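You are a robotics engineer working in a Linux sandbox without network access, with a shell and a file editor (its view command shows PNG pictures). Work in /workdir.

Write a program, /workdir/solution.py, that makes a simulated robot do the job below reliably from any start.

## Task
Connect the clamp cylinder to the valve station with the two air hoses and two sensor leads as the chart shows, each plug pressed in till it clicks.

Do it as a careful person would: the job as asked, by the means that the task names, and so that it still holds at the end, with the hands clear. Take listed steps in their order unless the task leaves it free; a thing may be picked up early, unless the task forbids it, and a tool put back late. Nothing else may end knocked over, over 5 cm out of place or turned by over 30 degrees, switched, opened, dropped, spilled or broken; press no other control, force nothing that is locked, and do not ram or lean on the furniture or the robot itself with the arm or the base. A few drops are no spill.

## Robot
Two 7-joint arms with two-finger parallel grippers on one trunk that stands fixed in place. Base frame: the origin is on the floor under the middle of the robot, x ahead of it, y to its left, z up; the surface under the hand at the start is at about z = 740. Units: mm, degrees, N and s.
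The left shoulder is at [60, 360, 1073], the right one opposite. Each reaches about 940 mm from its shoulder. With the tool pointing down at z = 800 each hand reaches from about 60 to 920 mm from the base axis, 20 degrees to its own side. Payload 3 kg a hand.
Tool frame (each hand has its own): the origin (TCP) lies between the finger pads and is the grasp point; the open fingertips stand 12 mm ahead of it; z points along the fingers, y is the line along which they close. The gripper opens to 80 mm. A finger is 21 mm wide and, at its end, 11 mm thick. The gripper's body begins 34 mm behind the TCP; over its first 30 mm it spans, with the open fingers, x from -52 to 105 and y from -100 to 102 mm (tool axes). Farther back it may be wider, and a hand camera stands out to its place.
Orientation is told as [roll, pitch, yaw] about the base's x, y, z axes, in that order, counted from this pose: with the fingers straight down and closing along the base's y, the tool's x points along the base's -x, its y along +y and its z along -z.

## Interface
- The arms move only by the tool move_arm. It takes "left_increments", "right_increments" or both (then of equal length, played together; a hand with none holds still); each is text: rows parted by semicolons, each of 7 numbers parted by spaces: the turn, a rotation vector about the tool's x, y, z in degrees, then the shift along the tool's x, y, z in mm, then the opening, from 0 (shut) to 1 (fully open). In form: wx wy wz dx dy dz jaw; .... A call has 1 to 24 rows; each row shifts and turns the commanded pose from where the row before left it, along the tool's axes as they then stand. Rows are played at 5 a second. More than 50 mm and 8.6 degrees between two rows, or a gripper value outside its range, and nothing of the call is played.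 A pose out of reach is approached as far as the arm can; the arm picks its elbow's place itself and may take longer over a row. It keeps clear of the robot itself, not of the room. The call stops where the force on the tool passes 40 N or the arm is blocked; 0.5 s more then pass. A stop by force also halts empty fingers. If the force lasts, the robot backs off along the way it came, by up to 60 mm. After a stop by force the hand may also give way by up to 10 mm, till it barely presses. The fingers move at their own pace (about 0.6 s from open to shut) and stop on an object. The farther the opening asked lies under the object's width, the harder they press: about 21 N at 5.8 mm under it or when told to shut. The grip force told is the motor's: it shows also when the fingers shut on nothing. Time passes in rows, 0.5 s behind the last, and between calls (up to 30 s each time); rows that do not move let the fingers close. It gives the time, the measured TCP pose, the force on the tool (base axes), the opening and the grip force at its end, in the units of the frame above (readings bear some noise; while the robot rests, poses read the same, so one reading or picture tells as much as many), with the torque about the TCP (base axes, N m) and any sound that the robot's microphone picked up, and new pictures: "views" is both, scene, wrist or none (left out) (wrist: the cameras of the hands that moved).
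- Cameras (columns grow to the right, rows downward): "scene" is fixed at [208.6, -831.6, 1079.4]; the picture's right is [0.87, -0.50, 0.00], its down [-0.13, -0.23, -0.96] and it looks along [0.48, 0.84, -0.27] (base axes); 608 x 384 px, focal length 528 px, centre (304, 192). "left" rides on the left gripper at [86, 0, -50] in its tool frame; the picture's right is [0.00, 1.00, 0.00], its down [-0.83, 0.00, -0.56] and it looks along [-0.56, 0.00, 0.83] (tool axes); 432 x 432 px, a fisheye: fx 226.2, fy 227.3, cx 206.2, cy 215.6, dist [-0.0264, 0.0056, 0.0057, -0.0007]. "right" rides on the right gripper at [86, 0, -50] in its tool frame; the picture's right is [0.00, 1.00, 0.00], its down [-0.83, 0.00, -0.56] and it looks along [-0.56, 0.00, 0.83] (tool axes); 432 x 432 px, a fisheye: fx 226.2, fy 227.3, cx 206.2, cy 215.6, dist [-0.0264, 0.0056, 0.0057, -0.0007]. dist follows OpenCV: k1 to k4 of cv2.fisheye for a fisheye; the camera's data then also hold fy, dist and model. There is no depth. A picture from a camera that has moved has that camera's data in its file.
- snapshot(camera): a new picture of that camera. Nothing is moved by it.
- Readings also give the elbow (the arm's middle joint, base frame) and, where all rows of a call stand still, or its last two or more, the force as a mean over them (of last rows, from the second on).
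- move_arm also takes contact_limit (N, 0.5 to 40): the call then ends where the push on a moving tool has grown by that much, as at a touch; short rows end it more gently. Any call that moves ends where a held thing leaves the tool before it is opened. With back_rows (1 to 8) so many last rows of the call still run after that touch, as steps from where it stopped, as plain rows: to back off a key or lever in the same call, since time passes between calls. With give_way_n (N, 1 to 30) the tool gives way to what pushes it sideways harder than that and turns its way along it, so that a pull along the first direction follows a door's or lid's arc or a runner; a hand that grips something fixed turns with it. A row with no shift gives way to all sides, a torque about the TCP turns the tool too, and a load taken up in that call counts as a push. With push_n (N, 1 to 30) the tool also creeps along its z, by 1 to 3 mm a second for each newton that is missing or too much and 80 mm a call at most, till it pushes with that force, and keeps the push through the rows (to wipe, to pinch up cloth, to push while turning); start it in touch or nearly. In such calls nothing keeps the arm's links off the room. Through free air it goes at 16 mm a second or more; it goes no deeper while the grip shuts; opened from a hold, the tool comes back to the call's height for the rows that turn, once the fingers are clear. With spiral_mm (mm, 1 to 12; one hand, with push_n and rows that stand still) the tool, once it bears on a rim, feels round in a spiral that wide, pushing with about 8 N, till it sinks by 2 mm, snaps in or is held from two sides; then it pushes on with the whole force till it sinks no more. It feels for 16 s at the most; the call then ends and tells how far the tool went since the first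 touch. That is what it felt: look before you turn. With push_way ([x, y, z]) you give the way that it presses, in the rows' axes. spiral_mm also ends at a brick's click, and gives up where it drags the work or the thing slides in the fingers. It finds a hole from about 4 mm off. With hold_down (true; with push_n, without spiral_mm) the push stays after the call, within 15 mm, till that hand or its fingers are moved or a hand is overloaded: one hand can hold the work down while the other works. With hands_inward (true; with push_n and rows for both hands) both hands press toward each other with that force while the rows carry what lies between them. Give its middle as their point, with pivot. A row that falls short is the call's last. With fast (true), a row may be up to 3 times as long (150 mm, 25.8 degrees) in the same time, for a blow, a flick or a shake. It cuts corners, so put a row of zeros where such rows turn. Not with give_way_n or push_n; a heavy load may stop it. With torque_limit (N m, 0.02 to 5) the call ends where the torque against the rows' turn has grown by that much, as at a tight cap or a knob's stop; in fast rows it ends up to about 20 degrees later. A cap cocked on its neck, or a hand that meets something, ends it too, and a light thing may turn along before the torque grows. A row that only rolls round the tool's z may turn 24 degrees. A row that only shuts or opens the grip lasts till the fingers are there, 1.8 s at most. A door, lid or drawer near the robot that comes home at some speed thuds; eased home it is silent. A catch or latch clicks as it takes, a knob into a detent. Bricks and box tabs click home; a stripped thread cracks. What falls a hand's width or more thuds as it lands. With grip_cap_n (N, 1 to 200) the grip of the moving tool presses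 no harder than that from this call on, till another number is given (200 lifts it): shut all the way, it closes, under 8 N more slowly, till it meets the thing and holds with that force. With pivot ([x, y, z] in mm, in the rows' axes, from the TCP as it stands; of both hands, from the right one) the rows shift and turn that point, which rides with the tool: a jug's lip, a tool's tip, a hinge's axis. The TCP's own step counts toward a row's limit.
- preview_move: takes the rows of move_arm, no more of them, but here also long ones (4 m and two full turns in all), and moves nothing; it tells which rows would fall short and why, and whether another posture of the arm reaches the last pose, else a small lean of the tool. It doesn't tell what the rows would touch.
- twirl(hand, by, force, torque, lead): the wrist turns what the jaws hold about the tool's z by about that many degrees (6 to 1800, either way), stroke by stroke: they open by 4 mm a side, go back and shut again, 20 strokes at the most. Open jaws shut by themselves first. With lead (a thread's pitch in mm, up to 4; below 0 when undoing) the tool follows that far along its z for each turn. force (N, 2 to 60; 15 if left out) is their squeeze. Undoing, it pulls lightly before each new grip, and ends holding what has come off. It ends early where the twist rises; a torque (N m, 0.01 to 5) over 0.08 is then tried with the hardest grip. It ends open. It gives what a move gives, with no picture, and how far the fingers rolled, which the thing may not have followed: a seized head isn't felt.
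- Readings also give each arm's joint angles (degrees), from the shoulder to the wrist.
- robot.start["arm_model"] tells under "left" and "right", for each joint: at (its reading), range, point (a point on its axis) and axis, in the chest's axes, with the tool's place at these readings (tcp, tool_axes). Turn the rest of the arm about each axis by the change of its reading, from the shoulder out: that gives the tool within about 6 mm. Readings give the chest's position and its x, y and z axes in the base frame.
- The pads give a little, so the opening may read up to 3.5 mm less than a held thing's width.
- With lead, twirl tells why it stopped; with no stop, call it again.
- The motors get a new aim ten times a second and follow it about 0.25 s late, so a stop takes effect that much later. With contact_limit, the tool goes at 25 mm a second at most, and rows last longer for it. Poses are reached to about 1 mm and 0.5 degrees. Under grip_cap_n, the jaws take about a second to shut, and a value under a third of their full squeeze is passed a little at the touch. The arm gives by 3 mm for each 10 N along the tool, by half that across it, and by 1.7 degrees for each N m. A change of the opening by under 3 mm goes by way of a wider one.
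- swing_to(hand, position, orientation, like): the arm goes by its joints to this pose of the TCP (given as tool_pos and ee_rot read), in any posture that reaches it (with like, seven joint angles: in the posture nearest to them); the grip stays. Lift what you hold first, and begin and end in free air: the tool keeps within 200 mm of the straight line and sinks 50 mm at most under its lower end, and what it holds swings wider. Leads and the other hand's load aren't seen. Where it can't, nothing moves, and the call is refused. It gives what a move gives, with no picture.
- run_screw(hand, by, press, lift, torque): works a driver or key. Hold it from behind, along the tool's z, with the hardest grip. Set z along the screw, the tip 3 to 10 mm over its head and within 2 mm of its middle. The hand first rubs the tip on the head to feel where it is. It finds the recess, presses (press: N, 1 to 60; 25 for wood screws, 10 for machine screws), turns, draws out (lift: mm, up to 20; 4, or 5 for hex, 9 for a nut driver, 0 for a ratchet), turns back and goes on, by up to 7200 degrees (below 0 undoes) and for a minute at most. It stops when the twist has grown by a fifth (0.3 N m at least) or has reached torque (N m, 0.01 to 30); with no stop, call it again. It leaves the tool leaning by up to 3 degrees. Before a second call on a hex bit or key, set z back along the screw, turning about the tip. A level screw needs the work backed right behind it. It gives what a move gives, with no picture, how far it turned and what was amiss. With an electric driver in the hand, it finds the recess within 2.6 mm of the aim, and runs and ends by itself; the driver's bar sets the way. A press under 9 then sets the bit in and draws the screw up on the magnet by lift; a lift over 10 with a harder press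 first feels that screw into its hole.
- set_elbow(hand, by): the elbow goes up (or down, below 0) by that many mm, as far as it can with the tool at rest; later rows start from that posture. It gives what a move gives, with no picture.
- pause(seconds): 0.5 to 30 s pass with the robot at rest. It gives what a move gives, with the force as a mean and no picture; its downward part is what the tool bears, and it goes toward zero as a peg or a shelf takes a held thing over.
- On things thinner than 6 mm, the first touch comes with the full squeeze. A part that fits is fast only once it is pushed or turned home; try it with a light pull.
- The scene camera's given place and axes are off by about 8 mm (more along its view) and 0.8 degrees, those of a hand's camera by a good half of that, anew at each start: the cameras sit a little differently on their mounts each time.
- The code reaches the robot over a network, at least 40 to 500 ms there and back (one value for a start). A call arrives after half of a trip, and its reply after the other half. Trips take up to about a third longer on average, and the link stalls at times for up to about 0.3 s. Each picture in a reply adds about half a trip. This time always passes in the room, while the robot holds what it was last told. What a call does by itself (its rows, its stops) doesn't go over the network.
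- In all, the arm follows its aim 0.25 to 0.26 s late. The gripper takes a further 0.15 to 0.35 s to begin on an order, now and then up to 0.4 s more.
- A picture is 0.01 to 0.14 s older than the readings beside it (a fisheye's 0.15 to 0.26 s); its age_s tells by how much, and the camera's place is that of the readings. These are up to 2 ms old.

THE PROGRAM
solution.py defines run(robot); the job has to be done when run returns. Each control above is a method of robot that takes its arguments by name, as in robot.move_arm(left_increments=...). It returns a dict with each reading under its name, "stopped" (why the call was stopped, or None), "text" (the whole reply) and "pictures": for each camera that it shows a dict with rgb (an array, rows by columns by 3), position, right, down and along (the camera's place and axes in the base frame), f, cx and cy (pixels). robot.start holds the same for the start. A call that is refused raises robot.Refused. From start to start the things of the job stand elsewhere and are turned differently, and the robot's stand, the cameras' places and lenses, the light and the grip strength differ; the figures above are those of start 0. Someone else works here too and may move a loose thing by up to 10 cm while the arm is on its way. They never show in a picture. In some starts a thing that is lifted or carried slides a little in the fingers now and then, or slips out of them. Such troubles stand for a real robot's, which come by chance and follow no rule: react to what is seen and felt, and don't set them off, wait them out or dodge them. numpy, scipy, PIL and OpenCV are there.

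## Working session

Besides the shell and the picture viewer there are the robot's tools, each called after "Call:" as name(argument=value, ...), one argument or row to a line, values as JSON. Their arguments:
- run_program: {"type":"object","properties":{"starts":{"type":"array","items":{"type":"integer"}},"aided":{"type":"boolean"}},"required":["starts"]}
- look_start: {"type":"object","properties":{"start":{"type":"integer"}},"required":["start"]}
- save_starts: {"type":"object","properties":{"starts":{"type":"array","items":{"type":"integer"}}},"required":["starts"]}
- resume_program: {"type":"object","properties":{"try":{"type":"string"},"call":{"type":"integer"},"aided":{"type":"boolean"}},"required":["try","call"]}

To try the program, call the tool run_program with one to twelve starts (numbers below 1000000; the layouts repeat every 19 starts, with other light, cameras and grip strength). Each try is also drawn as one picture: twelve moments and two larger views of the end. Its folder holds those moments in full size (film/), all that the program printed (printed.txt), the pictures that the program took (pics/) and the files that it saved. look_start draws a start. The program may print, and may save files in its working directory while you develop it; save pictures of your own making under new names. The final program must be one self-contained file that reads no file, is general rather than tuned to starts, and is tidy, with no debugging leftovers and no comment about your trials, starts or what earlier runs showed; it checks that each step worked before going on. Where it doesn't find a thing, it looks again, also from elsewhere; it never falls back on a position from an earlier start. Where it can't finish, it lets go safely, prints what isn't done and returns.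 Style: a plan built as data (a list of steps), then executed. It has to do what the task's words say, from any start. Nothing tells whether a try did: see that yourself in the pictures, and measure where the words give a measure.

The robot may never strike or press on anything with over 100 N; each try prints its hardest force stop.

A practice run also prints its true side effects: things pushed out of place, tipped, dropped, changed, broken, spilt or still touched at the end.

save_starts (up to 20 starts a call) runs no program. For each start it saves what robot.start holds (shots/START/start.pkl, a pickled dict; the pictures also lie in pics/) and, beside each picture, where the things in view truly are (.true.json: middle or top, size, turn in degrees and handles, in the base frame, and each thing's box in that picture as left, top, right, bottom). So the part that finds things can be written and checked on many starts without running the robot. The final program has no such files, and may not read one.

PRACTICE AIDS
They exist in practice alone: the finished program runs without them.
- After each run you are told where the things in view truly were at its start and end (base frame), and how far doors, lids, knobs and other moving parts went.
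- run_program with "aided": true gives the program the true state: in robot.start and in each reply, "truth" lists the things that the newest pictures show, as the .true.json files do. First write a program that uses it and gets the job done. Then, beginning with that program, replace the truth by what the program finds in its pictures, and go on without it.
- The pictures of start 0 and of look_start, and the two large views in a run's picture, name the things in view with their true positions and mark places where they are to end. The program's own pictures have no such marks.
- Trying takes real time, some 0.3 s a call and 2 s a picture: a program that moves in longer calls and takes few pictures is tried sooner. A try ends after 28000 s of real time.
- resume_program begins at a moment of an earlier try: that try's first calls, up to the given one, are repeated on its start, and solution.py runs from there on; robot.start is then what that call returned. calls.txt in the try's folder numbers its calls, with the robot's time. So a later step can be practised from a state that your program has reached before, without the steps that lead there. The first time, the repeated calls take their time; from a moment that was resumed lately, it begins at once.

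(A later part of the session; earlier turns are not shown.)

Call:
run_program(
  starts=[113,114,115,116,117,118,119,120,121,122,123,124],
)

```text
start 113: the program ran to its end; ended at 952 s after 406 calls; force stops 0; side effects: none; picture: runs/029_start113/film.png
truly, at the start (base frame, mm): air hose middle [594.0, -79.0, 745.0]; hose plug middle [536.0, 173.0, 747.0], turned 20.0 degrees; hose plug middle [609.0, -340.0, 747.0], turned -178.0 degrees; air hose middle [584.0, -28.0, 743.0]; hose plug middle [604.0, 282.0, 747.0], turned -170.0 degrees; hose plug middle [563.0, -338.0, 747.0], turned -11.0 degrees; sensor lead middle [455.0, 6.0, 743.0]; sensor plug middle [503.0, 262.0, 747.0], turned -22.0 degrees; sensor plug middle [407.0, -250.0, 747.0], turned -22.0 degrees; sensor lead middle [395.0, -3.0, 743.0]; sensor plug middle [430.0, 204.0, 747.0], turned -12.0 degrees; sensor plug middle [359.0, -211.0, 747.0], turned -12.0 degrees; connection chart middle [869.0, -97.0, 873.0], turned -82.0 degrees
truly, at the end (base frame, mm): air hose middle [686.0, 35.0, 920.0]; hose plug middle [665.0, 175.0, 801.0], turned 23.0 degrees; hose plug middle [665.0, -105.0, 801.0], turned 155.0 degrees; air hose middle [665.0, -65.0, 934.0]; hose plug middle [665.0, 125.0, 801.0], turned 67.0 degrees; hose plug middle [665.0, -255.0, 801.0], turned 116.0 degrees; sensor lead middle [690.0, -54.0, 867.0]; sensor plug middle [665.0, 75.0, 803.0], turned 0.0 degrees; sensor plug middle [665.0, -205.0, 803.0], turned -179.0 degrees; sensor lead middle [684.0, -54.0, 903.0]; sensor plug middle [666.0, 25.0, 803.0], turned 2.0 degrees; sensor plug middle [665.0, -155.0, 803.0], turned -177.0 degrees; connection chart middle [869.0, -97.0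, 873.0], turned -82.0 degrees
connect line 2: stopped in row 11 (right hand): the held thing left the tool
connect line 2: the blue plug does not click into B
All eight plugs have clicked in.

start 114: the program ran to its end; ended at 631 s after 298 calls; force stops 0; side effects: none; picture: runs/029_start114/film.png
truly, at the start (base frame, mm): air hose middle [644.0, -157.0, 743.0]; hose plug middle [687.0, 101.0, 747.0], turned -26.0 degrees; hose plug middle [601.0, -416.0, 747.0], turned -168.0 degrees; air hose middle [707.0, -113.0, 743.0]; hose plug middle [717.0, 199.0, 747.0], turned -10.0 degrees; hose plug middle [697.0, -424.0, 747.0], turned -12.0 degrees; sensor lead middle [544.0, -46.0, 743.0]; sensor plug middle [498.0, 203.0, 747.0], turned 175.0 degrees; sensor plug middle [608.0, -296.0, 747.0], turned 4.0 degrees; sensor lead middle [562.0, -75.0, 744.0]; sensor plug middle [564.0, 135.0, 747.0], turned -179.0 degrees; sensor plug middle [551.0, -285.0, 747.0], turned -4.0 degrees
truly, at the end (base frame, mm): air hose middle [785.0, -65.0, 921.0]; hose plug middle [765.0, 75.0, 801.0], turned -1.0 degrees; hose plug middle [765.0, -205.0, 801.0], turned -179.0 degrees; air hose middle [776.0, -165.0, 935.0]; hose plug middle [765.0, 25.0, 801.0], turned -1.0 degrees; hose plug middle [766.0, -355.0, 801.0], turned -177.0 degrees; sensor lead middle [788.0, -155.0, 860.0]; sensor plug middle [764.0, -25.0, 803.0], turned -13.0 degrees; sensor plug middle [765.0, -305.0, 803.0], turned -173.0 degrees; sensor lead middle [780.0, -153.0, 904.0]; sensor plug middle [765.0, -75.0, 803.0], turned -46.0 degrees; sensor plug middle [764.0, -255.0, 803.0], turned -136.0 degrees
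All eight plugs have clicked in.

start 115: the program ran to its end; ended at 654 s after 277 calls; force stops 0; side effects: none; picture: runs/029_start115/film.png
truly, at the start (base frame, mm): air hose middle [661.0, 90.0, 743.0]; hose plug middle [629.0, 350.0, 747.0], turned 3.0 degrees; hose plug middle [692.0, -170.0, 747.0], turned 8.0 degrees; air hose middle [607.0, -50.0, 745.0]; hose plug middle [667.0, 256.0, 748.0], turned -106.0 degrees; hose plug middle [561.0, -358.0, 747.0], turned -10.0 degrees; sensor lead middle [523.0, 45.0, 743.0]; sensor plug middle [559.0, 303.0, 747.0], turned -20.0 degrees; sensor plug middle [486.0, -213.0, 747.0], turned -19.0 degrees; sensor lead middle [488.0, 33.0, 743.0]; sensor plug middle [524.0, 241.0, 747.0], turned -13.0 degrees; sensor plug middle [451.0, -174.0, 747.0], turned -13.0 degrees
truly, at the end (base frame, mm): air hose middle [767.0, 35.0, 923.0]; hose plug middle [765.0, 175.0, 801.0], turned 3.0 degrees; hose plug middle [765.0, -105.0, 801.0], turned 178.0 degrees; air hose middle [771.0, -65.0, 935.0]; hose plug middle [765.0, 125.0, 801.0], turned 0.0 degrees; hose plug middle [765.0, -255.0, 801.0], turned 179.0 degrees; sensor lead middle [776.0, -55.0, 850.0]; sensor plug middle [765.0, 75.0, 803.0], turned 0.0 degrees; sensor plug middle [765.0, -205.0, 803.0], turned -177.0 degrees; sensor lead middle [770.0, -57.0, 905.0]; sensor plug middle [765.0, 25.0, 803.0], turned 0.0 degrees; sensor plug middle [765.0, -155.0, 803.0], turned -179.0 degrees
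All eight plugs have clicked in.

start 116: the program ran to its end; ended at 619 s after 299 calls; force stops 0; side effects: none; picture: runs/029_start116/film.png
truly, at the start (base frame, mm): air hose middle [547.0, -61.0, 745.0]; hose plug middle [577.0, 198.0, 747.0], turned 8.0 degrees; hose plug middle [478.0, -311.0, 747.0], turned -26.0 degrees; air hose middle [466.0, -44.0, 746.0]; hose plug middle [423.0, 259.0, 747.0], turned 1.0 degrees; hose plug middle [595.0, -320.0, 747.0], turned -142.0 degrees; sensor lead middle [558.0, -77.0, 743.0]; sensor plug middle [507.0, 174.0, 747.0], turned -177.0 degrees; sensor plug middle [617.0, -324.0, 747.0], turned 30.0 degrees; sensor lead middle [481.0, 33.0, 743.0]; sensor plug middle [491.0, 243.0, 747.0], turned -6.0 degrees; sensor plug middle [469.0, -176.0, 747.0], turned 136.0 degrees
truly, at the end (base frame, mm): air hose middle [667.0, 34.0, 923.0]; hose plug middle [665.0, 175.0, 801.0], turned -28.0 degrees; hose plug middle [665.0, -105.0, 801.0], turned -153.0 degrees; air hose middle [669.0, -65.0, 935.0]; hose plug middle [665.0, 125.0, 801.0], turned 14.0 degrees; hose plug middle [664.0, -255.0, 801.0], turned 158.0 degrees; sensor lead middle [676.0, -56.0, 848.0]; sensor plug middle [665.0, 75.0, 803.0], turned 23.0 degrees; sensor plug middle [665.0, -205.0, 803.0], turned 159.0 degrees; sensor lead middle [669.0, -55.0, 905.0]; sensor plug middle [664.0, 25.0, 803.0], turned -1.0 degrees; sensor plug middle [665.0, -155.0, 803.0], turned -180.0 degrees; connection chart middle [850.0, -80.0, 873.0], turned -94.0 degrees
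All eight plugs have clicked in.

start 117: the program ran to its end; ended at 8162 s after 3995 calls; force stops 0; side effects: none; picture: runs/029_start117/film.png
truly, at the start (base frame, mm): air hose middle [655.0, 41.0, 745.0]; hose plug middle [670.0, 302.0, 747.0], turned -4.0 degrees; hose plug middle [608.0, -216.0, 747.0], turned 169.0 degrees; air hose middle [627.0, -24.0, 743.0]; hose plug middle [579.0, 284.0, 747.0], turned -4.0 degrees; hose plug middle [662.0, -333.0, 747.0], turned -1.0 degrees; sensor lead middle [475.0, 58.0, 743.0]; sensor plug middle [532.0, 312.0, 747.0], turned -23.0 degrees; sensor plug middle [419.0, -196.0, 747.0], turned -23.0 degrees; sensor lead middle [504.0, 49.0, 745.0]; sensor plug middle [470.0, 256.0, 747.0], turned 8.0 degrees; sensor plug middle [500.0, -158.0, 747.0], turned 171.0 degrees
truly, at the end (base frame, mm): air hose middle [721.0, 35.0, 922.0]; hose plug middle [715.0, 175.0, 801.0], turned 22.0 degrees; hose plug middle [715.0, -105.0, 801.0], turned 158.0 degrees; air hose middle [719.0, -65.0, 935.0]; hose plug middle [715.0, 125.0, 801.0], turned 0.0 degrees; hose plug middle [715.0, -255.0, 801.0], turned 177.0 degrees; sensor lead middle [676.0, -66.0, 794.0]; sensor plug middle [715.0, 74.0, 803.0], turned -7.0 degrees; sensor plug middle [715.0, -205.0, 803.0], turned -176.0 degrees; sensor lead middle [572.0, -100.0, 745.0]; sensor plug middle [456.0, 31.0, 747.0], turned -114.0 degrees; sensor plug middle [519.0, -265.0, 747.0], turned -45.0 degrees
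connect line 4: the black plugs cannot be laid ready
connect line 4: the black plugs cannot be laid ready
connect line 4: the black plugs cannot be laid ready
connect line 4: the black plugs cannot be laid ready
connect line 4: the black plugs cannot be laid ready
connect line 4: the black plugs cannot be laid ready
connect line 1: the black plugs cannot be laid ready
connect line 1: the black plugs cannot be laid ready
connect line 1: the black plugs cannot be laid ready
connect line 1: the black plugs cannot be laid ready
connect line 1: the black plugs cannot be laid ready
connect line 1: the black plugs cannot be laid ready
connect line 2: the black plugs cannot be laid ready
connect line 2: the black plugs cannot be laid ready
connect line 2: the black plugs cannot be laid ready
connect line 2: the black plugs cannot be laid ready
connect line 2: the black plugs cannot be laid ready
connect line 2: the black plugs cannot be laid ready
connect line 3: the black plugs cannot be laid ready
connect line 3: the black plugs cannot be laid ready
connect line 3: the black plugs cannot be laid ready
connect line 3: the black plugs cannot be laid ready
connect line 3: the black plug is no longer where it was
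connect line 3: the black plug is no longer where it was
connect line 4: the black plug is no longer where it was
connect line 4: the black plug is no longer where it was
connect line 4: the black plug is no longer where it was
connect line 4: the black plug is no longer where it was
connect line 4: the black plugs cannot be laid ready
connect line 4: the black plugs cannot be laid ready
Not done: black plug into X2, black plug into S1

start 118: the program ran to its end; ended at 967 s after 490 calls; force stops 0; side effects: none; picture: runs/029_start118/film.png
truly, at the start (base frame, mm): air hose middle [701.0, 27.0, 743.0]; hose plug middle [709.0, 289.0, 747.0], turned -17.0 degrees; hose plug middle [692.0, -235.0, 747.0], turned -19.0 degrees; air hose middle [578.0, -52.0, 743.0]; hose plug middle [567.0, 259.0, 747.0], turned 3.0 degrees; hose plug middle [589.0, -364.0, 747.0], turned -1.0 degrees; sensor lead middle [626.0, -167.0, 743.0]; sensor plug middle [659.0, 91.0, 747.0], turned -19.0 degrees; sensor plug middle [594.0, -426.0, 747.0], turned -18.0 degrees; sensor lead middle [537.0, -20.0, 743.0]; sensor plug middle [558.0, 189.0, 747.0], turned 0.0 degrees; sensor plug middle [516.0, -229.0, 747.0], turned -1.0 degrees; connection chart middle [950.0, -50.0, 873.0], turned -97.0 degrees
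truly, at the end (base frame, mm): air hose middle [782.0, -14.0, 920.0]; hose plug middle [765.0, 125.0, 801.0], turned 90.0 degrees; hose plug middle [765.0, -155.0, 801.0], turned 107.0 degrees; air hose middle [770.0, -114.0, 935.0]; hose plug middle [766.0, 75.0, 801.0], turned -1.0 degrees; hose plug middle [765.0, -305.0, 801.0], turned -179.0 degrees; sensor lead middle [791.0, -103.0, 868.0]; sensor plug middle [765.0, 25.0, 803.0], turned -2.0 degrees; sensor plug middle [766.0, -255.0, 803.0], turned -176.0 degrees; sensor lead middle [781.0, -102.0, 904.0]; sensor plug middle [765.0, -25.0, 803.0], turned -25.0 degrees; sensor plug middle [765.0, -205.0, 803.0], turned -155.0 degrees
connect line 1: stopped (left hand): the held thing left the tool
connect line 1: stopped in row 9 (left hand): the held thing left the tool
connect line 3: stopped in row 7 (left hand): the held thing left the tool
connect line 3: the left hand did not get hold
All eight plugs have clicked in.

start 119: the program ran to its end; ended at 585 s after 280 calls; force stops 0; side effects: none; picture: runs/029_start119/film.png
truly, at the start (base frame, mm): air hose middle [573.0, 32.0, 743.0]; hose plug middle [569.0, 292.0, 747.0], turned -12.0 degrees; hose plug middle [582.0, -229.0, 747.0], turned -14.0 degrees; air hose middle [564.0, -20.0, 745.0]; hose plug middle [604.0, 289.0, 747.0], turned 172.0 degrees; hose plug middle [536.0, -331.0, 747.0], turned -4.0 degrees; sensor lead middle [604.0, -101.0, 743.0]; sensor plug middle [618.0, 159.0, 747.0], turned -14.0 degrees; sensor plug middle [589.0, -361.0, 747.0], turned -14.0 degrees; sensor lead middle [545.0, 22.0, 743.0]; sensor plug middle [549.0, 233.0, 747.0], turned -2.0 degrees; sensor plug middle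 [536.0, -188.0, 747.0], turned 178.0 degrees
truly, at the end (base frame, mm): air hose middle [767.0, -16.0, 923.0]; hose plug middle [765.0, 125.0, 801.0], turned -5.0 degrees; hose plug middle [765.0, -155.0, 801.0], turned -177.0 degrees; air hose middle [770.0, -115.0, 936.0]; hose plug middle [765.0, 75.0, 801.0], turned -24.0 degrees; hose plug middle [765.0, -305.0, 801.0], turned -159.0 degrees; sensor lead middle [778.0, -105.0, 845.0]; sensor plug middle [765.0, 25.0, 803.0], turned 2.0 degrees; sensor plug middle [766.0, -255.0, 804.0], turned -172.0 degrees; sensor lead middle [770.0, -106.0, 905.0]; sensor plug middle [765.0, -25.0, 803.0], turned -1.0 degrees; sensor plug middle [765.0, -205.0, 803.0], turned -179.0 degrees
All eight plugs have clicked in.

start 120: the program ran to its end; ended at 1410 s after 590 calls; force stops 0; side effects: none; picture: runs/029_start120/film.png
truly, at the start (base frame, mm): air hose middle [617.0, -99.0, 747.0]; hose plug middle [537.0, 151.0, 747.0], turned 16.0 degrees; hose plug middle [699.0, -348.0, 747.0], turned -159.0 degrees; air hose middle [648.0, -127.0, 743.0]; hose plug middle [640.0, 185.0, 747.0], turned -2.0 degrees; hose plug middle [653.0, -439.0, 747.0], turned -3.0 degrees; sensor lead middle [560.0, -10.0, 744.0]; sensor plug middle [598.0, 247.0, 747.0], turned -7.0 degrees; sensor plug middle [513.0, -267.0, 747.0], turned 178.0 degrees; sensor lead middle [528.0, -156.0, 743.0]; sensor plug middle [517.0, 53.0, 747.0], turned 179.0 degrees; sensor plug middle [565.0, -363.0, 747.0], turned 9.0 degrees
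truly, at the end (base frame, mm): air hose middle [774.0, -65.0, 922.0]; hose plug middle [765.0, 75.0, 801.0], turned 67.0 degrees; hose plug middle [765.0, -205.0, 802.0], turned 116.0 degrees; air hose middle [767.0, -165.0, 935.0]; hose plug middle [765.0, 25.0, 801.0], turned 23.0 degrees; hose plug middle [764.0, -355.0, 801.0], turned 157.0 degrees; sensor lead middle [775.0, -158.0, 921.0]; sensor plug middle [765.0, -25.0, 804.0], turned 67.0 degrees; sensor plug middle [765.0, -305.0, 803.0], turned 153.0 degrees; sensor lead middle [767.0, -164.0, 908.0]; sensor plug middle [764.0, -75.0, 803.0], turned 2.0 degrees; sensor plug middle [765.0, -255.0, 803.0], turned -179.0 degrees
connect line 2: stopped in row 8 (left hand): the held thing left the tool
connect line 2: stopped in row 7 (left hand): the held thing left the tool
connect line 2: stopped in row 10 (right hand): the held thing left the tool
connect line 2: stopped in row 1 (right hand): the held thing left the tool
connect line 3: stopped in row 10 (right hand): the held thing left the tool
connect line 3: stopped (left hand): the held thing left the tool
All eight plugs have clicked in.

start 121: the program ran to its end; ended at 586 s after 280 calls; force stops 0; side effects: none; picture: runs/029_start121/film.png
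truly, at the start (base frame, mm): air hose middle [679.0, 41.0, 744.0]; hose plug middle [626.0, 296.0, 747.0], turned 6.0 degrees; hose plug middle [770.0, -203.0, 753.0], turned -156.0 degrees; air hose middle [704.0, 38.0, 746.0]; hose plug middle [673.0, 347.0, 747.0], turned 6.0 degrees; hose plug middle [693.0, -272.0, 747.0], turned 172.0 degrees; sensor lead middle [567.0, 76.0, 743.0]; sensor plug middle [588.0, 336.0, 747.0], turned -16.0 degrees; sensor plug middle [546.0, -183.0, 747.0], turned -16.0 degrees; sensor lead middle [625.0, 38.0, 743.0]; sensor plug middle [617.0, 248.0, 747.0], turned 0.0 degrees; sensor plug middle [634.0, -172.0, 747.0], turned 0.0 degrees
truly, at the end (base frame, mm): air hose middle [824.0, 84.0, 922.0]; hose plug middle [815.0, 225.0, 801.0], turned 164.0 degrees; hose plug middle [815.0, -55.0, 801.0], turned 23.0 degrees; air hose middle [831.0, -15.0, 933.0]; hose plug middle [815.0, 175.0, 801.0], turned 46.0 degrees; hose plug middle [815.0, -205.0, 801.0], turned 135.0 degrees; sensor lead middle [830.0, -6.0, 845.0]; sensor plug middle [815.0, 125.0, 803.0], turned 0.0 degrees; sensor plug middle [815.0, -155.0, 803.0], turned 180.0 degrees; sensor lead middle [827.0, -5.0, 904.0]; sensor plug middle [815.0, 75.0, 803.0], turned 20.0 degrees; sensor plug middle [815.0, -105.0, 803.0], turned 157.0 degrees
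All eight plugs have clicked in.

start 122: the program ran to its end; ended at 1469 s after 652 calls; force stops 0; side effects: none; picture: runs/029_start122/film.png
truly, at the start (base frame, mm): air hose middle [585.0, 75.0, 745.0]; hose plug middle [585.0, 336.0, 747.0], turned 179.0 degrees; hose plug middle [578.0, -186.0, 747.0], turned -9.0 degrees; air hose middle [577.0, 94.0, 743.0]; hose plug middle [648.0, 397.0, 747.0], turned -18.0 degrees; hose plug middle [520.0, -212.0, 747.0], turned -180.0 degrees; sensor lead middle [507.0, 135.0, 743.0]; sensor plug middle [515.0, 396.0, 747.0], turned -13.0 degrees; sensor plug middle [498.0, -125.0, 747.0], turned -13.0 degrees; sensor lead middle [438.0, 0.0, 743.0]; sensor plug middle [480.0, 207.0, 747.0], turned -14.0 degrees; sensor plug middle [395.0, -206.0, 747.0], turned -14.0 degrees
truly, at the end (base frame, mm): air hose middle [667.0, 86.0, 923.0]; hose plug middle [665.0, 225.0, 801.0], turned -179.0 degrees; hose plug middle [665.0, -55.0, 801.0], turned 1.0 degrees; air hose middle [674.0, -15.0, 935.0]; hose plug middle [665.0, 175.0, 801.0], turned 0.0 degrees; hose plug middle [665.0, -205.0, 801.0], turned -177.0 degrees; sensor lead middle [674.0, -10.0, 922.0]; sensor plug middle [665.0, 125.0, 803.0], turned 18.0 degrees; sensor plug middle [666.0, -155.0, 803.0], turned -176.0 degrees; sensor lead middle [660.0, -17.0, 909.0]; sensor plug middle [664.0, 75.0, 804.0], turned -44.0 degrees; sensor plug middle [666.0, -105.0, 803.0], turned 161.0 degrees
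connect line 1: the left hand did not get hold
connect line 1: the right hand did not get hold
connect line 2: stopped in row 1 (left hand): the held thing left the tool
connect line 4: stopped in row 2 (left hand): the held thing left the tool
connect line 4: the black plug does not click into S1
All eight plugs have clicked in.

start 123: the program ran to its end; ended at 657 s after 280 calls; force stops 0; side effects: none; picture: runs/029_start123/film.png
truly, at the start (base frame, mm): air hose middle [689.0, -163.0, 743.0]; hose plug middle [705.0, 99.0, 747.0], turned -18.0 degrees; hose plug middle [674.0, -424.0, 747.0], turned -21.0 degrees; air hose middle [665.0, -79.0, 743.0]; hose plug middle [707.0, 230.0, 747.0], turned -16.0 degrees; hose plug middle [623.0, -388.0, 747.0], turned -18.0 degrees; sensor lead middle [539.0, -164.0, 743.0]; sensor plug middle [572.0, 94.0, 747.0], turned -19.0 degrees; sensor plug middle [506.0, -423.0, 747.0], turned -18.0 degrees; sensor lead middle [507.0, -112.0, 743.0]; sensor plug middle [507.0, 98.0, 747.0], turned -3.0 degrees; sensor plug middle [507.0, -323.0, 747.0], turned -2.0 degrees
truly, at the end (base frame, mm): air hose middle [773.0, -115.0, 923.0]; hose plug middle [765.0, 25.0, 801.0], turned 0.0 degrees; hose plug middle [765.0, -255.0, 801.0], turned -179.0 degrees; air hose middle [778.0, -215.0, 935.0]; hose plug middle [765.0, -25.0, 801.0], turned 1.0 degrees; hose plug middle [766.0, -405.0, 801.0], turned 179.0 degrees; sensor lead middle [800.0, -184.0, 886.0]; sensor plug middle [765.0, -75.0, 803.0], turned 0.0 degrees; sensor plug middle [765.0, -355.0, 803.0], turned -180.0 degrees; sensor lead middle [767.0, -214.0, 908.0]; sensor plug middle [765.0, -125.0, 803.0], turned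 0.0 degrees; sensor plug middle [765.0, -305.0, 803.0], turned -179.0 degrees
All eight plugs have clicked in.

start 124: the program ran to its end; ended at 543 s after 262 calls; force stops 0; side effects: none; picture: runs/029_start124/film.png
truly, at the start (base frame, mm): air hose middle [568.0, 17.0, 743.0]; hose plug middle [500.0, 268.0, 747.0], turned 3.0 degrees; hose plug middle [638.0, -235.0, 747.0], turned -49.0 degrees; air hose middle [545.0, 26.0, 745.0]; hose plug middle [607.0, 327.0, 747.0], turned -176.0 degrees; hose plug middle [499.0, -277.0, 747.0], turned -171.0 degrees; sensor lead middle [495.0, 77.0, 743.0]; sensor plug middle [437.0, 330.0, 747.0], turned 2.0 degrees; sensor plug middle [554.0, -177.0, 747.0], turned -14.0 degrees; sensor lead middle [422.0, 77.0, 743.0]; sensor plug middle [395.0, 286.0, 747.0], turned 5.0 degrees; sensor plug middle [449.0, -132.0, 747.0], turned 5.0 degrees
truly, at the end (base frame, mm): air hose middle [717.0, 35.0, 923.0]; hose plug middle [715.0, 175.0, 801.0], turned 0.0 degrees; hose plug middle [715.0, -105.0, 801.0], turned -177.0 degrees; air hose middle [720.0, -65.0, 936.0]; hose plug middle [715.0, 125.0, 802.0], turned 0.0 degrees; hose plug middle [715.0, -255.0, 801.0], turned -179.0 degrees; sensor lead middle [728.0, -54.0, 848.0]; sensor plug middle [714.0, 75.0, 803.0], turned 6.0 degrees; sensor plug middle [715.0, -205.0, 803.0], turned -178.0 degrees; sensor lead middle [719.0, -56.0, 905.0]; sensor plug middle [715.0, 25.0, 803.0], turned -1.0 degrees; sensor plug middle [715.0, -155.0, 803.0], turned -179.0 degrees
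All eight plugs have clicked in.
```

```bash
cd /workdir && ls runs/029_start117 && ls runs/029_start117/pics | wc -l && ls runs/029_start117/film && ls src dev && wc -l src/*.py && cat dev/build.sh
```

```text
calls.txt
film
film.png
pics
printed.txt
solution.py
1498
00_0s.png
01_102s.png
02_282s.png
03_860s.png
04_1317s.png
05_2004s.png
06_2737s.png
07_3369s.png
08_4142s.png
09_5651s.png
10_6943s.png
11_8162s.png
dev:
base.py
build.sh
c1.py
cam.py
e1.py
e2.py
e3.py
e4.py
e5.py
e6.py
k1.py
k2.py
k3.py
lay.py
lg.sh
mont.py
off.py
r1.py
r2.py
sub.py
t1.py
t10.py
t11.py
t12.py
t13.py
t14.py
t15.py
t16.py
t2.py
t3.py
t4.py
t5.py
t6.py
t7.py
t8.py
t9.py
tail.py
v1.py
x1.py
x2.py
x3.py
x3b.py
x4.py
x5.py
x6.py

src:
a_head.py
b_view.py
c_arm.py
d_device.py
e_table.py
f_chart.py
g_room.py
h_job.py
   88 src/a_head.py
   90 src/b_view.py
  126 src/c_arm.py
  113 src/d_device.py
  260 src/e_table.py
   34 src/f_chart.py
  167 src/g_room.py
  542 src/h_job.py
 1420 total
#!/bin/bash
# build.sh [final]
cd /workdir
if [ "$1" = final ]; then cat src/*.py | grep -v '#dev$' > solution.py; else cat src/*.py dev/tail.py > solution.py; fi
python3 -m py_compile solution.py && wc -l solution.py; rm -rf __pycache__
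```

View /workdir/runs/029_start117/film.png

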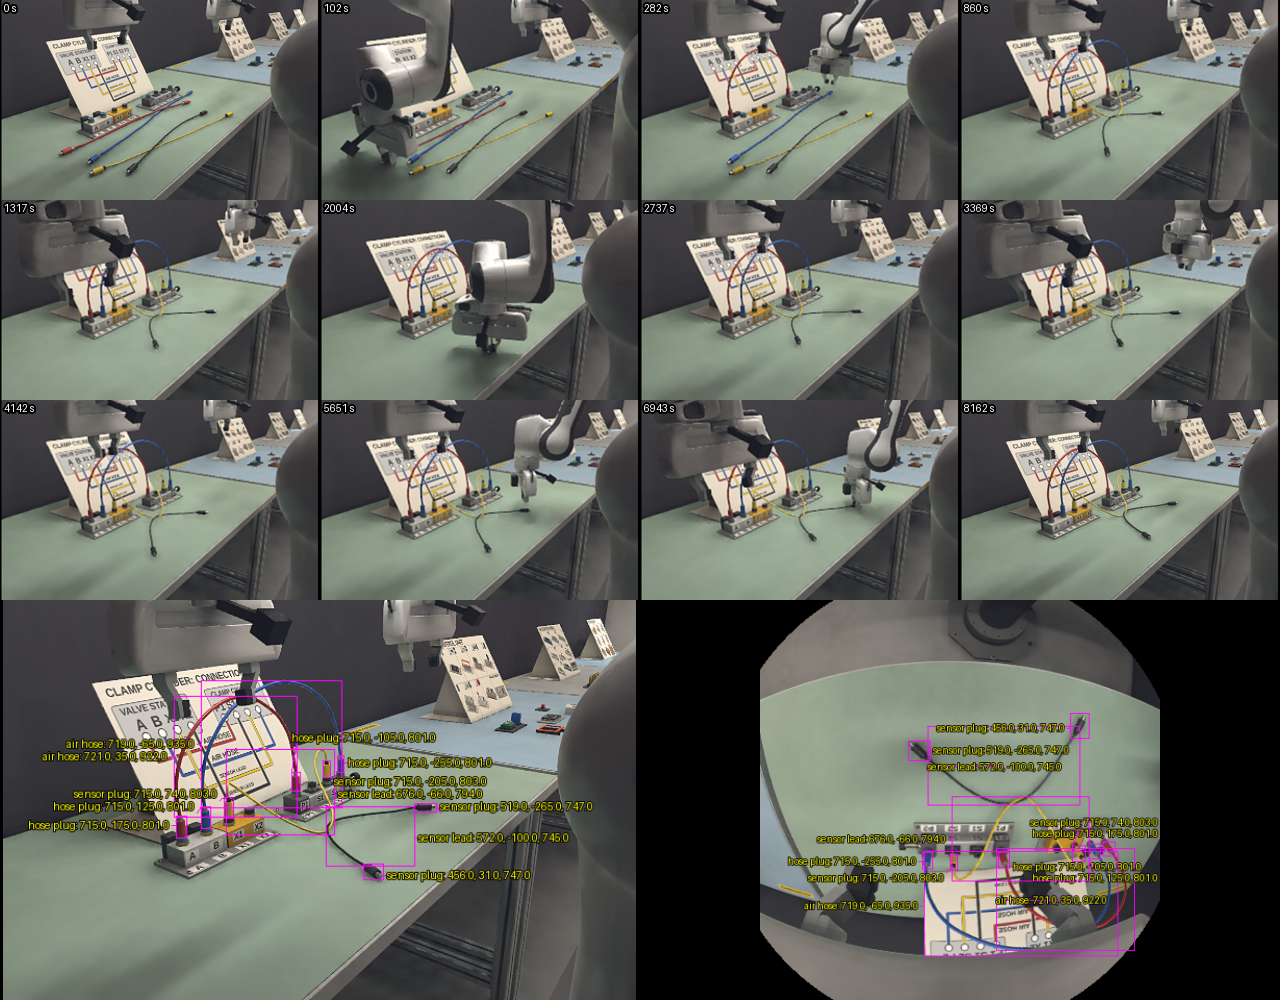

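```bash
cd /workdir && cat src/a_head.py src/c_arm.py src/g_room.py
```

```text
"""Connect the clamp cylinder to the valve station as the chart shows.

Lengths are in mm and angles in degrees, in the base frame unless said otherwise.
A "line" is an air hose or a sensor lead, and is named by its colour.
"""
import itertools
import math
from contextlib import suppress
from dataclasses import dataclass, replace

import cv2
import numpy as np
from scipy.optimize import least_squares
from scipy.spatial.transform import Rotation

AHEAD, LEFT, UP = np.eye(3)
SIDE = {"left": 1.0, "right": -1.0}
OTHER = {"left": "right", "right": "left"}
TABLE = 740.0


class Trouble(Exception):
    """A step did not come out as meant."""


class Refusal(Trouble):
    """The robot would not begin a move."""


class OutOfReach(Trouble):
    """A loose plug lies where no hand can get at it."""


# ---------------------------------------------------------------- geometry

def unit(v):
    v = np.asarray(v, float)
    return v / (np.linalg.norm(v) + 1e-12)


def distance(a, b):
    return float(np.linalg.norm(np.subtract(a, b)))


def heading(angle):
    return np.array([math.cos(math.radians(angle)), math.sin(math.radians(angle)), 0.0])


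def angle_of(v):
    return math.degrees(math.atan2(v[1], v[0]))


def wrap(angle):
    return (angle + 180.0) % 360.0 - 180.0


def turn(axis, angle):
    return Rotation.from_rotvec(unit(axis) * math.radians(angle)).as_matrix()


def at_height(point, z):
    return np.array([point[0], point[1], z])


@dataclass
class Pose:
    """A tool's place: its camera trails behind `yaw`, and its fingers lean toward `yaw` by `lean`."""

    at: np.ndarray
    yaw: float = 0.0
    lean: float = 0.0
    roll: float = 0.0

    @property
    def axes(self):
        return Rotation.from_euler("xyz", [self.roll, -self.lean, self.yaw], degrees=True).as_matrix() * [-1, 1, -1]

    def moved(self, shift):
        return replace(self, at=self.at + shift)

    def raised(self, z):
        return replace(self, at=at_height(self.at, max(self.at[2], z)))

    def swing(self, other):
        return math.hypot(other.yaw - self.yaw, other.lean - self.lean) + abs(other.roll - self.roll)

    def toward(self, other, share):
        return Pose(*(a + (b - a) * share for a, b in zip(vars(self).values(), vars(other).values())))


# ---------------------------------------------------------------- arms

STILL = [0.0] * 6
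AT_EASE = (10, 0, 0, 120, 0, 60, 10)
INWARD = (20, 0, -20, 0, 60, 10, -40)


def unwound(hand, pose):
    """The same pose, its yaw counted the way round that this hand's wrist can turn."""
    return replace(pose, yaw=SIDE[hand] * (wrap(pose.yaw * SIDE[hand] + 60) - 60))


class Arms:
    """Moves the hands through poses and keeps the newest readings."""

    def __init__(self, robot):
        self.robot = robot
        self.state = dict(robot.start)
        self.opening = {hand: float(robot.start[hand + "_width"]) for hand in SIDE}
        self.fix = {hand: np.zeros(6) for hand in SIDE}
        self.clicks, self.jolted = 0, False  # a jolt may have pulled a plug off its latch

    def call(self, control, **arguments):
        try:
            reply = getattr(self.robot, control)(**arguments)
        except self.robot.Refused as refusal:
            raise Refusal(f"a move was refused: {refusal}") from refusal
        self.state.update(reply)
        heard = str(reply.get("heard"))
        self.clicks += "snap" in heard or "click" in heard
        self.jolted |= "pop" in heard
        if reply.get('stopped') and 'as much as was asked' not in reply['stopped'] and 'it sank' not in reply['stopped'] and 'left the tool' not in reply['stopped']: log('STOP', self.state['time_s'], [f.name for f in __import__('traceback').extract_stack()[-6:-1]], reply['stopped'][:150], self.state['left_force'], self.state['right_force'])  #dev
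        if heard not in ('None', 'snap'): log('HEARD', heard, self.state['time_s'])  #dev
        return reply

    def pose(self, hand):
        roll, pitch, yaw = self.state[hand + "_ee_rot"]
        return unwound(hand, Pose(np.array(self.state[hand + "_tool_pos"], float), yaw, -pitch, roll))

    def width(self, hand):
        return self.state[hand + "_width"]

    def legs(self, hand, way, step, spin):
        """The legs from where a hand is through the poses of `way`, and how many rows lead up to each."""
        poses = [self.pose(hand)] + [unwound(hand, pose) for pose in way]
        legs = list(zip(poses, poses[1:]))
        return legs, np.cumsum([0.0] + [max(distance(a.at, b.at) / step, a.swing(b) / spin, 1e-6) for a, b in legs])

    @staticmethod
    def rows(legs, marks, speeds):
        """One row for each of the relative `speeds`, which together run along the legs."""
        rows, last = [], legs[0][0]
        for s in np.cumsum(speeds) / np.sum(speeds) * marks[-1]:
            i = min(int(np.searchsorted(marks, s, "right")) - 1, len(legs) - 1)
            pose = legs[i][0].toward(legs[i][1], (s - marks[i]) / (marks[i + 1] - marks[i]))
            back = last.axes.T
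            twist = Rotation.from_matrix(back @ pose.axes).as_rotvec(degrees=True)
            rows.append([*twist, *(back @ (pose.at - last.at))])
            last = pose
        return rows

    def text(self, hand, rows):
        jaw = min(1.0, self.opening[hand] / 80.0)
        return "; ".join(" ".join(f"{v:.4f}" for v in (*row, jaw)) for row in rows)

    def play(self, rows, **options):
        """Play rows for one or both hands; ends early where a call is stopped."""
        count = max(len(r) for r in rows.values())
        size = math.ceil(count / math.ceil(count / 24))
        for i in range(0, count, size):
            parts = {hand + "_increments": self.text(hand, r[i:i + size]) for hand, r in rows.items()}
            reply = self.call("move_arm", **parts, **options)
            if reply["stopped"]:
                break
        return reply

    def expect_free(self, reply):
        if reply["stopped"]:
            self.jolted |= "left the tool" not in reply["stopped"]
            raise Trouble(reply["stopped"])

    def go(self, ways, step=40.0, spin=8.0, **options):
        """Move through free air, the hands in step with each other; every hand has to arrive."""
        legs = {hand: self.legs(hand, way, step, spin) for hand, way in ways.items()}
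        length = max(marks[-1] for _, marks in legs.values())
        speeds = [0.4] + [1.0] * math.ceil(length - 1.1) + [0.5, 0.2]
        self.expect_free(self.play({hand: self.rows(*legs[hand], speeds) for hand in ways}, **options))
        for hand, way in ways.items():
            now, goal = self.pose(hand), unwound(hand, way[-1])
            if distance(now.at, goal.at) > 10 or now.swing(goal) > 6:
                log('SHORT', hand, now, goal, self.state[hand + '_joint angles'])  #dev
                raise Trouble(f"the {hand} hand fell short of its goal")

    def feel(self, hand, goal, step, limit=3.0):
        """Move slowly toward a pose, only as far as a light touch; tells whether the hand was stopped."""
        legs, marks = self.legs(hand, [goal], step, 3.0)
        rows = self.rows(legs, marks, [1.0] * math.ceil(marks[-1]))
        return bool(self.play({hand: rows}, contact_limit=limit)["stopped"])

    def swing(self, hand, goal, like=AT_EASE):
        """Go by the joints, which also puts the arm into a posture like the given one."""
        orientation = [goal.roll, -goal.lean, goal.yaw]
        reply = self.call("swing_to", hand=hand, position=goal.at.tolist(), orientation=orientation, like=list(like))
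        self.expect_free(reply)

    def tuck_elbow(self, hand):
        """Tip the elbow inward and down; only then can the wrist lean the hand far ahead close to the shoulder.

        With the hand far across the body there is neither room for that nor need of it.
        """
        with suppress(Refusal):
            self.swing(hand, self.pose(hand), np.add(self.state[hand + "_joint angles"], INWARD).tolist())
            self.expect_free(self.call("set_elbow", hand=hand, by=-60))

    def jaw(self, hand, opening):
        self.opening[hand] = opening
        self.play({hand: [STILL] * 3})
        return self.width(hand)

    def look(self, *hands):
        """New views from the cameras of these hands, once they have come to rest."""
        self.call("pause", seconds=0.5)
        pictures = {hand: self.robot.snapshot(camera=hand)["pictures"][hand] for hand in hands}
        return [View(picture, self.fix[hand], self.width(hand)) for hand, picture in pictures.items()]


# ---------------------------------------------------------------- where a hand can work

TILT = 45.0
PLUG_JAW, LINE_JAW = 21.0, 14.0
FINGERTIP = 12.0
SLACK = 200.0
CROWDED = 22.0
LIFT = 35.0
GRIP_BACK = 5.5  # behind the middle of a plug, so that the fingertips stay clear of the socket


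def box_faces(low, high):
    """Points on the faces of a box."""
    points = np.stack(np.meshgrid(*(np.linspace(a, b, math.ceil((b - a) / 12) + 1) for a, b in zip(low, high))), -1)
    return points[((points == low) | (points == high)).any(-1)]


PALM = np.concatenate([box_faces((-30, -100, -100), (30, 102, -34)), box_faces((-52, -21, -87), (-29, 21, -45)),
                       box_faces((70, -20, -70), (105, 20, -38)), box_faces((-50, -50, -250), (50, 50, -100))])
FINGER = np.concatenate([box_faces((-10.5, 0, -10), (10.5, 11, FINGERTIP)),
                         box_faces((-10.5, 4, -34), (10.5, 24, -10))])


def in_reach(hand, pose):
    """Whether the arm is long enough for a pose, and its last joint turns far enough."""
    fingers = pose.axes[:, 2]
    arm = pose.at - 207 * fingers - np.array([60.0, 360 * SIDE[hand], 1073.0])
    stretch = math.hypot(np.linalg.norm(np.cross(arm, fingers)) - 88, arm @ fingers)
    wrist = SIDE[hand] * (unwound(hand, pose).yaw - angle_of(arm))
    return 230 < stretch < 695 and -195 < wrist < 105


class Bench:
    """The two devices, each under the name of the hand that serves it, and the plugs seated in them."""

    def __init__(self):
        self.devices, self.seated = {}, {}

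    @property
    def middle(self):
        return np.mean([device.centre for device in self.devices.values()], axis=0)

    @property
    def row(self):
        return min(device.centre[0] for device in self.devices.values())

    def on_plate(self, points, margin=0.0):
        return np.any([device.on_plate(points, margin) for device in self.devices.values()], axis=0)

    def has_room(self, pose, opening, margin, spare_lines=True):
        """Whether a hand keeps clear of the devices, the seated plugs, their lines and the chart behind."""
        finger = FINGER + opening / 2 * LEFT
        points = pose.at + np.concatenate([PALM, finger, finger * (1, -1, 1)]) @ pose.axes.T
        for device in self.devices.values():
            q = (points - device.centre) @ device.axes()
            q = q[q[:, 0] > -25 - margin]
            boxes = device.boxes(margin, self.seated) + [((70 - margin, -190, -99), (300, 190, 300))]
            for low, high in boxes + spare_lines * device.arches(margin, self.seated):
                if ((q > low) & (q < high)).all(-1).any():
                    return False
        return True


def pick_pose(plug):
    """The hand leans back over the line, so that it can later hold the plug upright from the front."""
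    return Pose(at_height(plug.centre - GRIP_BACK * heading(plug.yaw), TABLE + 16), plug.yaw - 180, -TILT)


def pick_crowding(top, plug):
    return top.crowding(plug.colour, at_height(pick_pose(plug).at, plug.centre[2]), plug.yaw, RADIUS, PLUG_JAW)


def hover_pose(pose):
    return pose.moved(66 * UP + (40 * heading(pose.yaw) if pose.lean else 0))


def can_pick(bench, hand, plug, margin=7.0):
    poses = pick_pose(plug), hover_pose(pick_pose(plug))
    return (abs(wrap(plug.yaw - 90 * SIDE[hand])) < 115 and not bench.on_plate(plug.centre, 30)
            and all(in_reach(hand, pose) and bench.has_room(pose, PLUG_JAW, margin) for pose in poses))


@dataclass
class Hold:
    """A grip from above on a plug, or on its line `back` mm behind it."""

    hand: str
    pose: Pose
    back: float
    cost: float

    @property
    def opening(self):
        return LINE_JAW if self.back else PLUG_JAW


def holds_from_above(bench, top, plug, missed):
    """The ways to take hold of a plug or its line in order to shift it, best first."""
    path, holds = top.follow(plug), []
    spots = [(0, plug.centre, plug.yaw + 180)] if plug.score else []
    spots += [(20 + 5 * i, path[i], angle_of(path[i + 2] - path[i - 2])) for i in range(4, min(len(path) - 2, 50), 2)]
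    for back, point, along in spots:
        opening, radius, rolls = (LINE_JAW, 2.5, (0, 4)) if back else (PLUG_JAW, RADIUS, (0, 5, 9, 13))
        if back and (bench.on_plate(point, 22) or top.read(top.layers[plug.colour], point) < 0.3):
            continue
        cost = back + 60 * bool(back) + 4 * top.crowding(plug.colour, point, along, radius, opening)
        cost += 120 * sum(distance(point, spot) < 15 for spot in missed)
        for hand, yaw in itertools.product(SIDE, (along, along + 180)):
            for roll in sorted({*rolls, *(-r for r in rolls)}, key=abs):
                lower_tip = FINGERTIP + (opening / 2 + 11) * math.sin(math.radians(abs(roll)))
                depth = max(lower_tip, 0 if back else 14.5) - RADIUS
                pose = Pose(point, yaw, 0.0, roll)
                pose = pose.moved(-depth * pose.axes[:, 2])
                way_out = [pose] + [pose.moved(LIFT * UP - d * AHEAD) for d in (40, 80) if point[0] > bench.row - 30]
                if in_reach(hand, pose) and all(bench.has_room(p, opening, 2.5, spare_lines=False) for p in way_out):
                    crossing_over = max(0.0, SIDE[hand] * (bench.middle[1] + 70 - point[1]))
                    awkward = abs(roll) + 15 * (yaw != along) + 0.2 * crossing_over
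                    holds.append(Hold(hand, pose, back, cost + awkward + 40 * (not bench.has_room(pose, opening, 0.0))))
                    break
    return sorted(holds, key=lambda hold: hold.cost)


def carried(pose, plug, goal):
    """Where a hand that holds a plug has to go for the plug to arrive at `goal`."""
    swing = wrap(goal.yaw - plug.yaw)
    return Pose(goal.centre + turn(UP, swing) @ (pose.at - plug.centre), pose.yaw + swing)


def hoist_spot(bench, hand, snag):
    """The spot on the table over which one end of a line is hoisted, to draw its other end off the devices."""
    return np.array([bench.row - 230, snag[1] + SIDE[hand] * 120, TABLE + RADIUS])


def better_place(bench, top, hand, plug, hold, far_end, length, balked):
    """A free spot where `hand` can pick a plug up; `far_end` is the line's other plug, or a spot where that will be."""
    if isinstance(far_end, Plug):
        pivot, taut = far_end.centre, length + 43
        near, far = max(340, distance(pivot, plug.centre) - 60), taut + 60
    else:
        pivot, taut = at_height(far_end, plug.centre[2]), np.inf
        near, far = length - 190, length - 60
    centres = Grid(plug.centre, (300, 300), 10.0).points()
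    inland = top.read(cv2.distanceTransform(top.table.astype(np.uint8), cv2.DIST_L2, 3), centres) * top.grid.step
    clutter, bearing, goals = top.clutter_without(plug), angle_of(plug.centre - pivot), []
    for centre in centres[(inland > 45) & (centres[..., 0] < bench.row - 30)]:
        reach, way = distance(centre, pivot), angle_of(centre - pivot)
        untried = all(distance(centre, spot) > 40 for spot in balked)
        if near <= reach <= far and abs(wrap(way - 90 * SIDE[hand])) < 80 and untried:
            cost = distance(centre, plug.centre) + abs(reach - distance(plug.centre, pivot))
            yaw = way + np.clip(0.4 * wrap(way - bearing) + 0.5 * wrap(plug.yaw - bearing), -20, 20)
            goals.append((cost, max(0.0, reach - taut), Plug(plug.colour, centre, yaw)))
    best, least = None, np.inf
    for cost, drag, goal in sorted(goals, key=lambda entry: entry[0]):
        if cost > least:
            break
        cost += top.area(clutter, goal.centre, goal.yaw, 0.5, 27, 24)
        cost += 0.15 * top.area(clutter, goal.centre, goal.yaw, 28, 42, 24)
        if drag and cost < least:
            dragged = replace(far_end, centre=far_end.centre - drag * heading(far_end.yaw))
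            cost += 80 * (can_pick(bench, OTHER[hand], far_end) and not can_pick(bench, OTHER[hand], dragged, 10))
        pose = carried(hold.pose, plug, goal)
        if (cost < least and all(can_pick(bench, hand, replace(goal, yaw=goal.yaw + off), 16) for off in (-10, 10))
                and in_reach(hold.hand, pose) and bench.has_room(pose, 30, 5)):
            best, least = goal, cost
    return best
```

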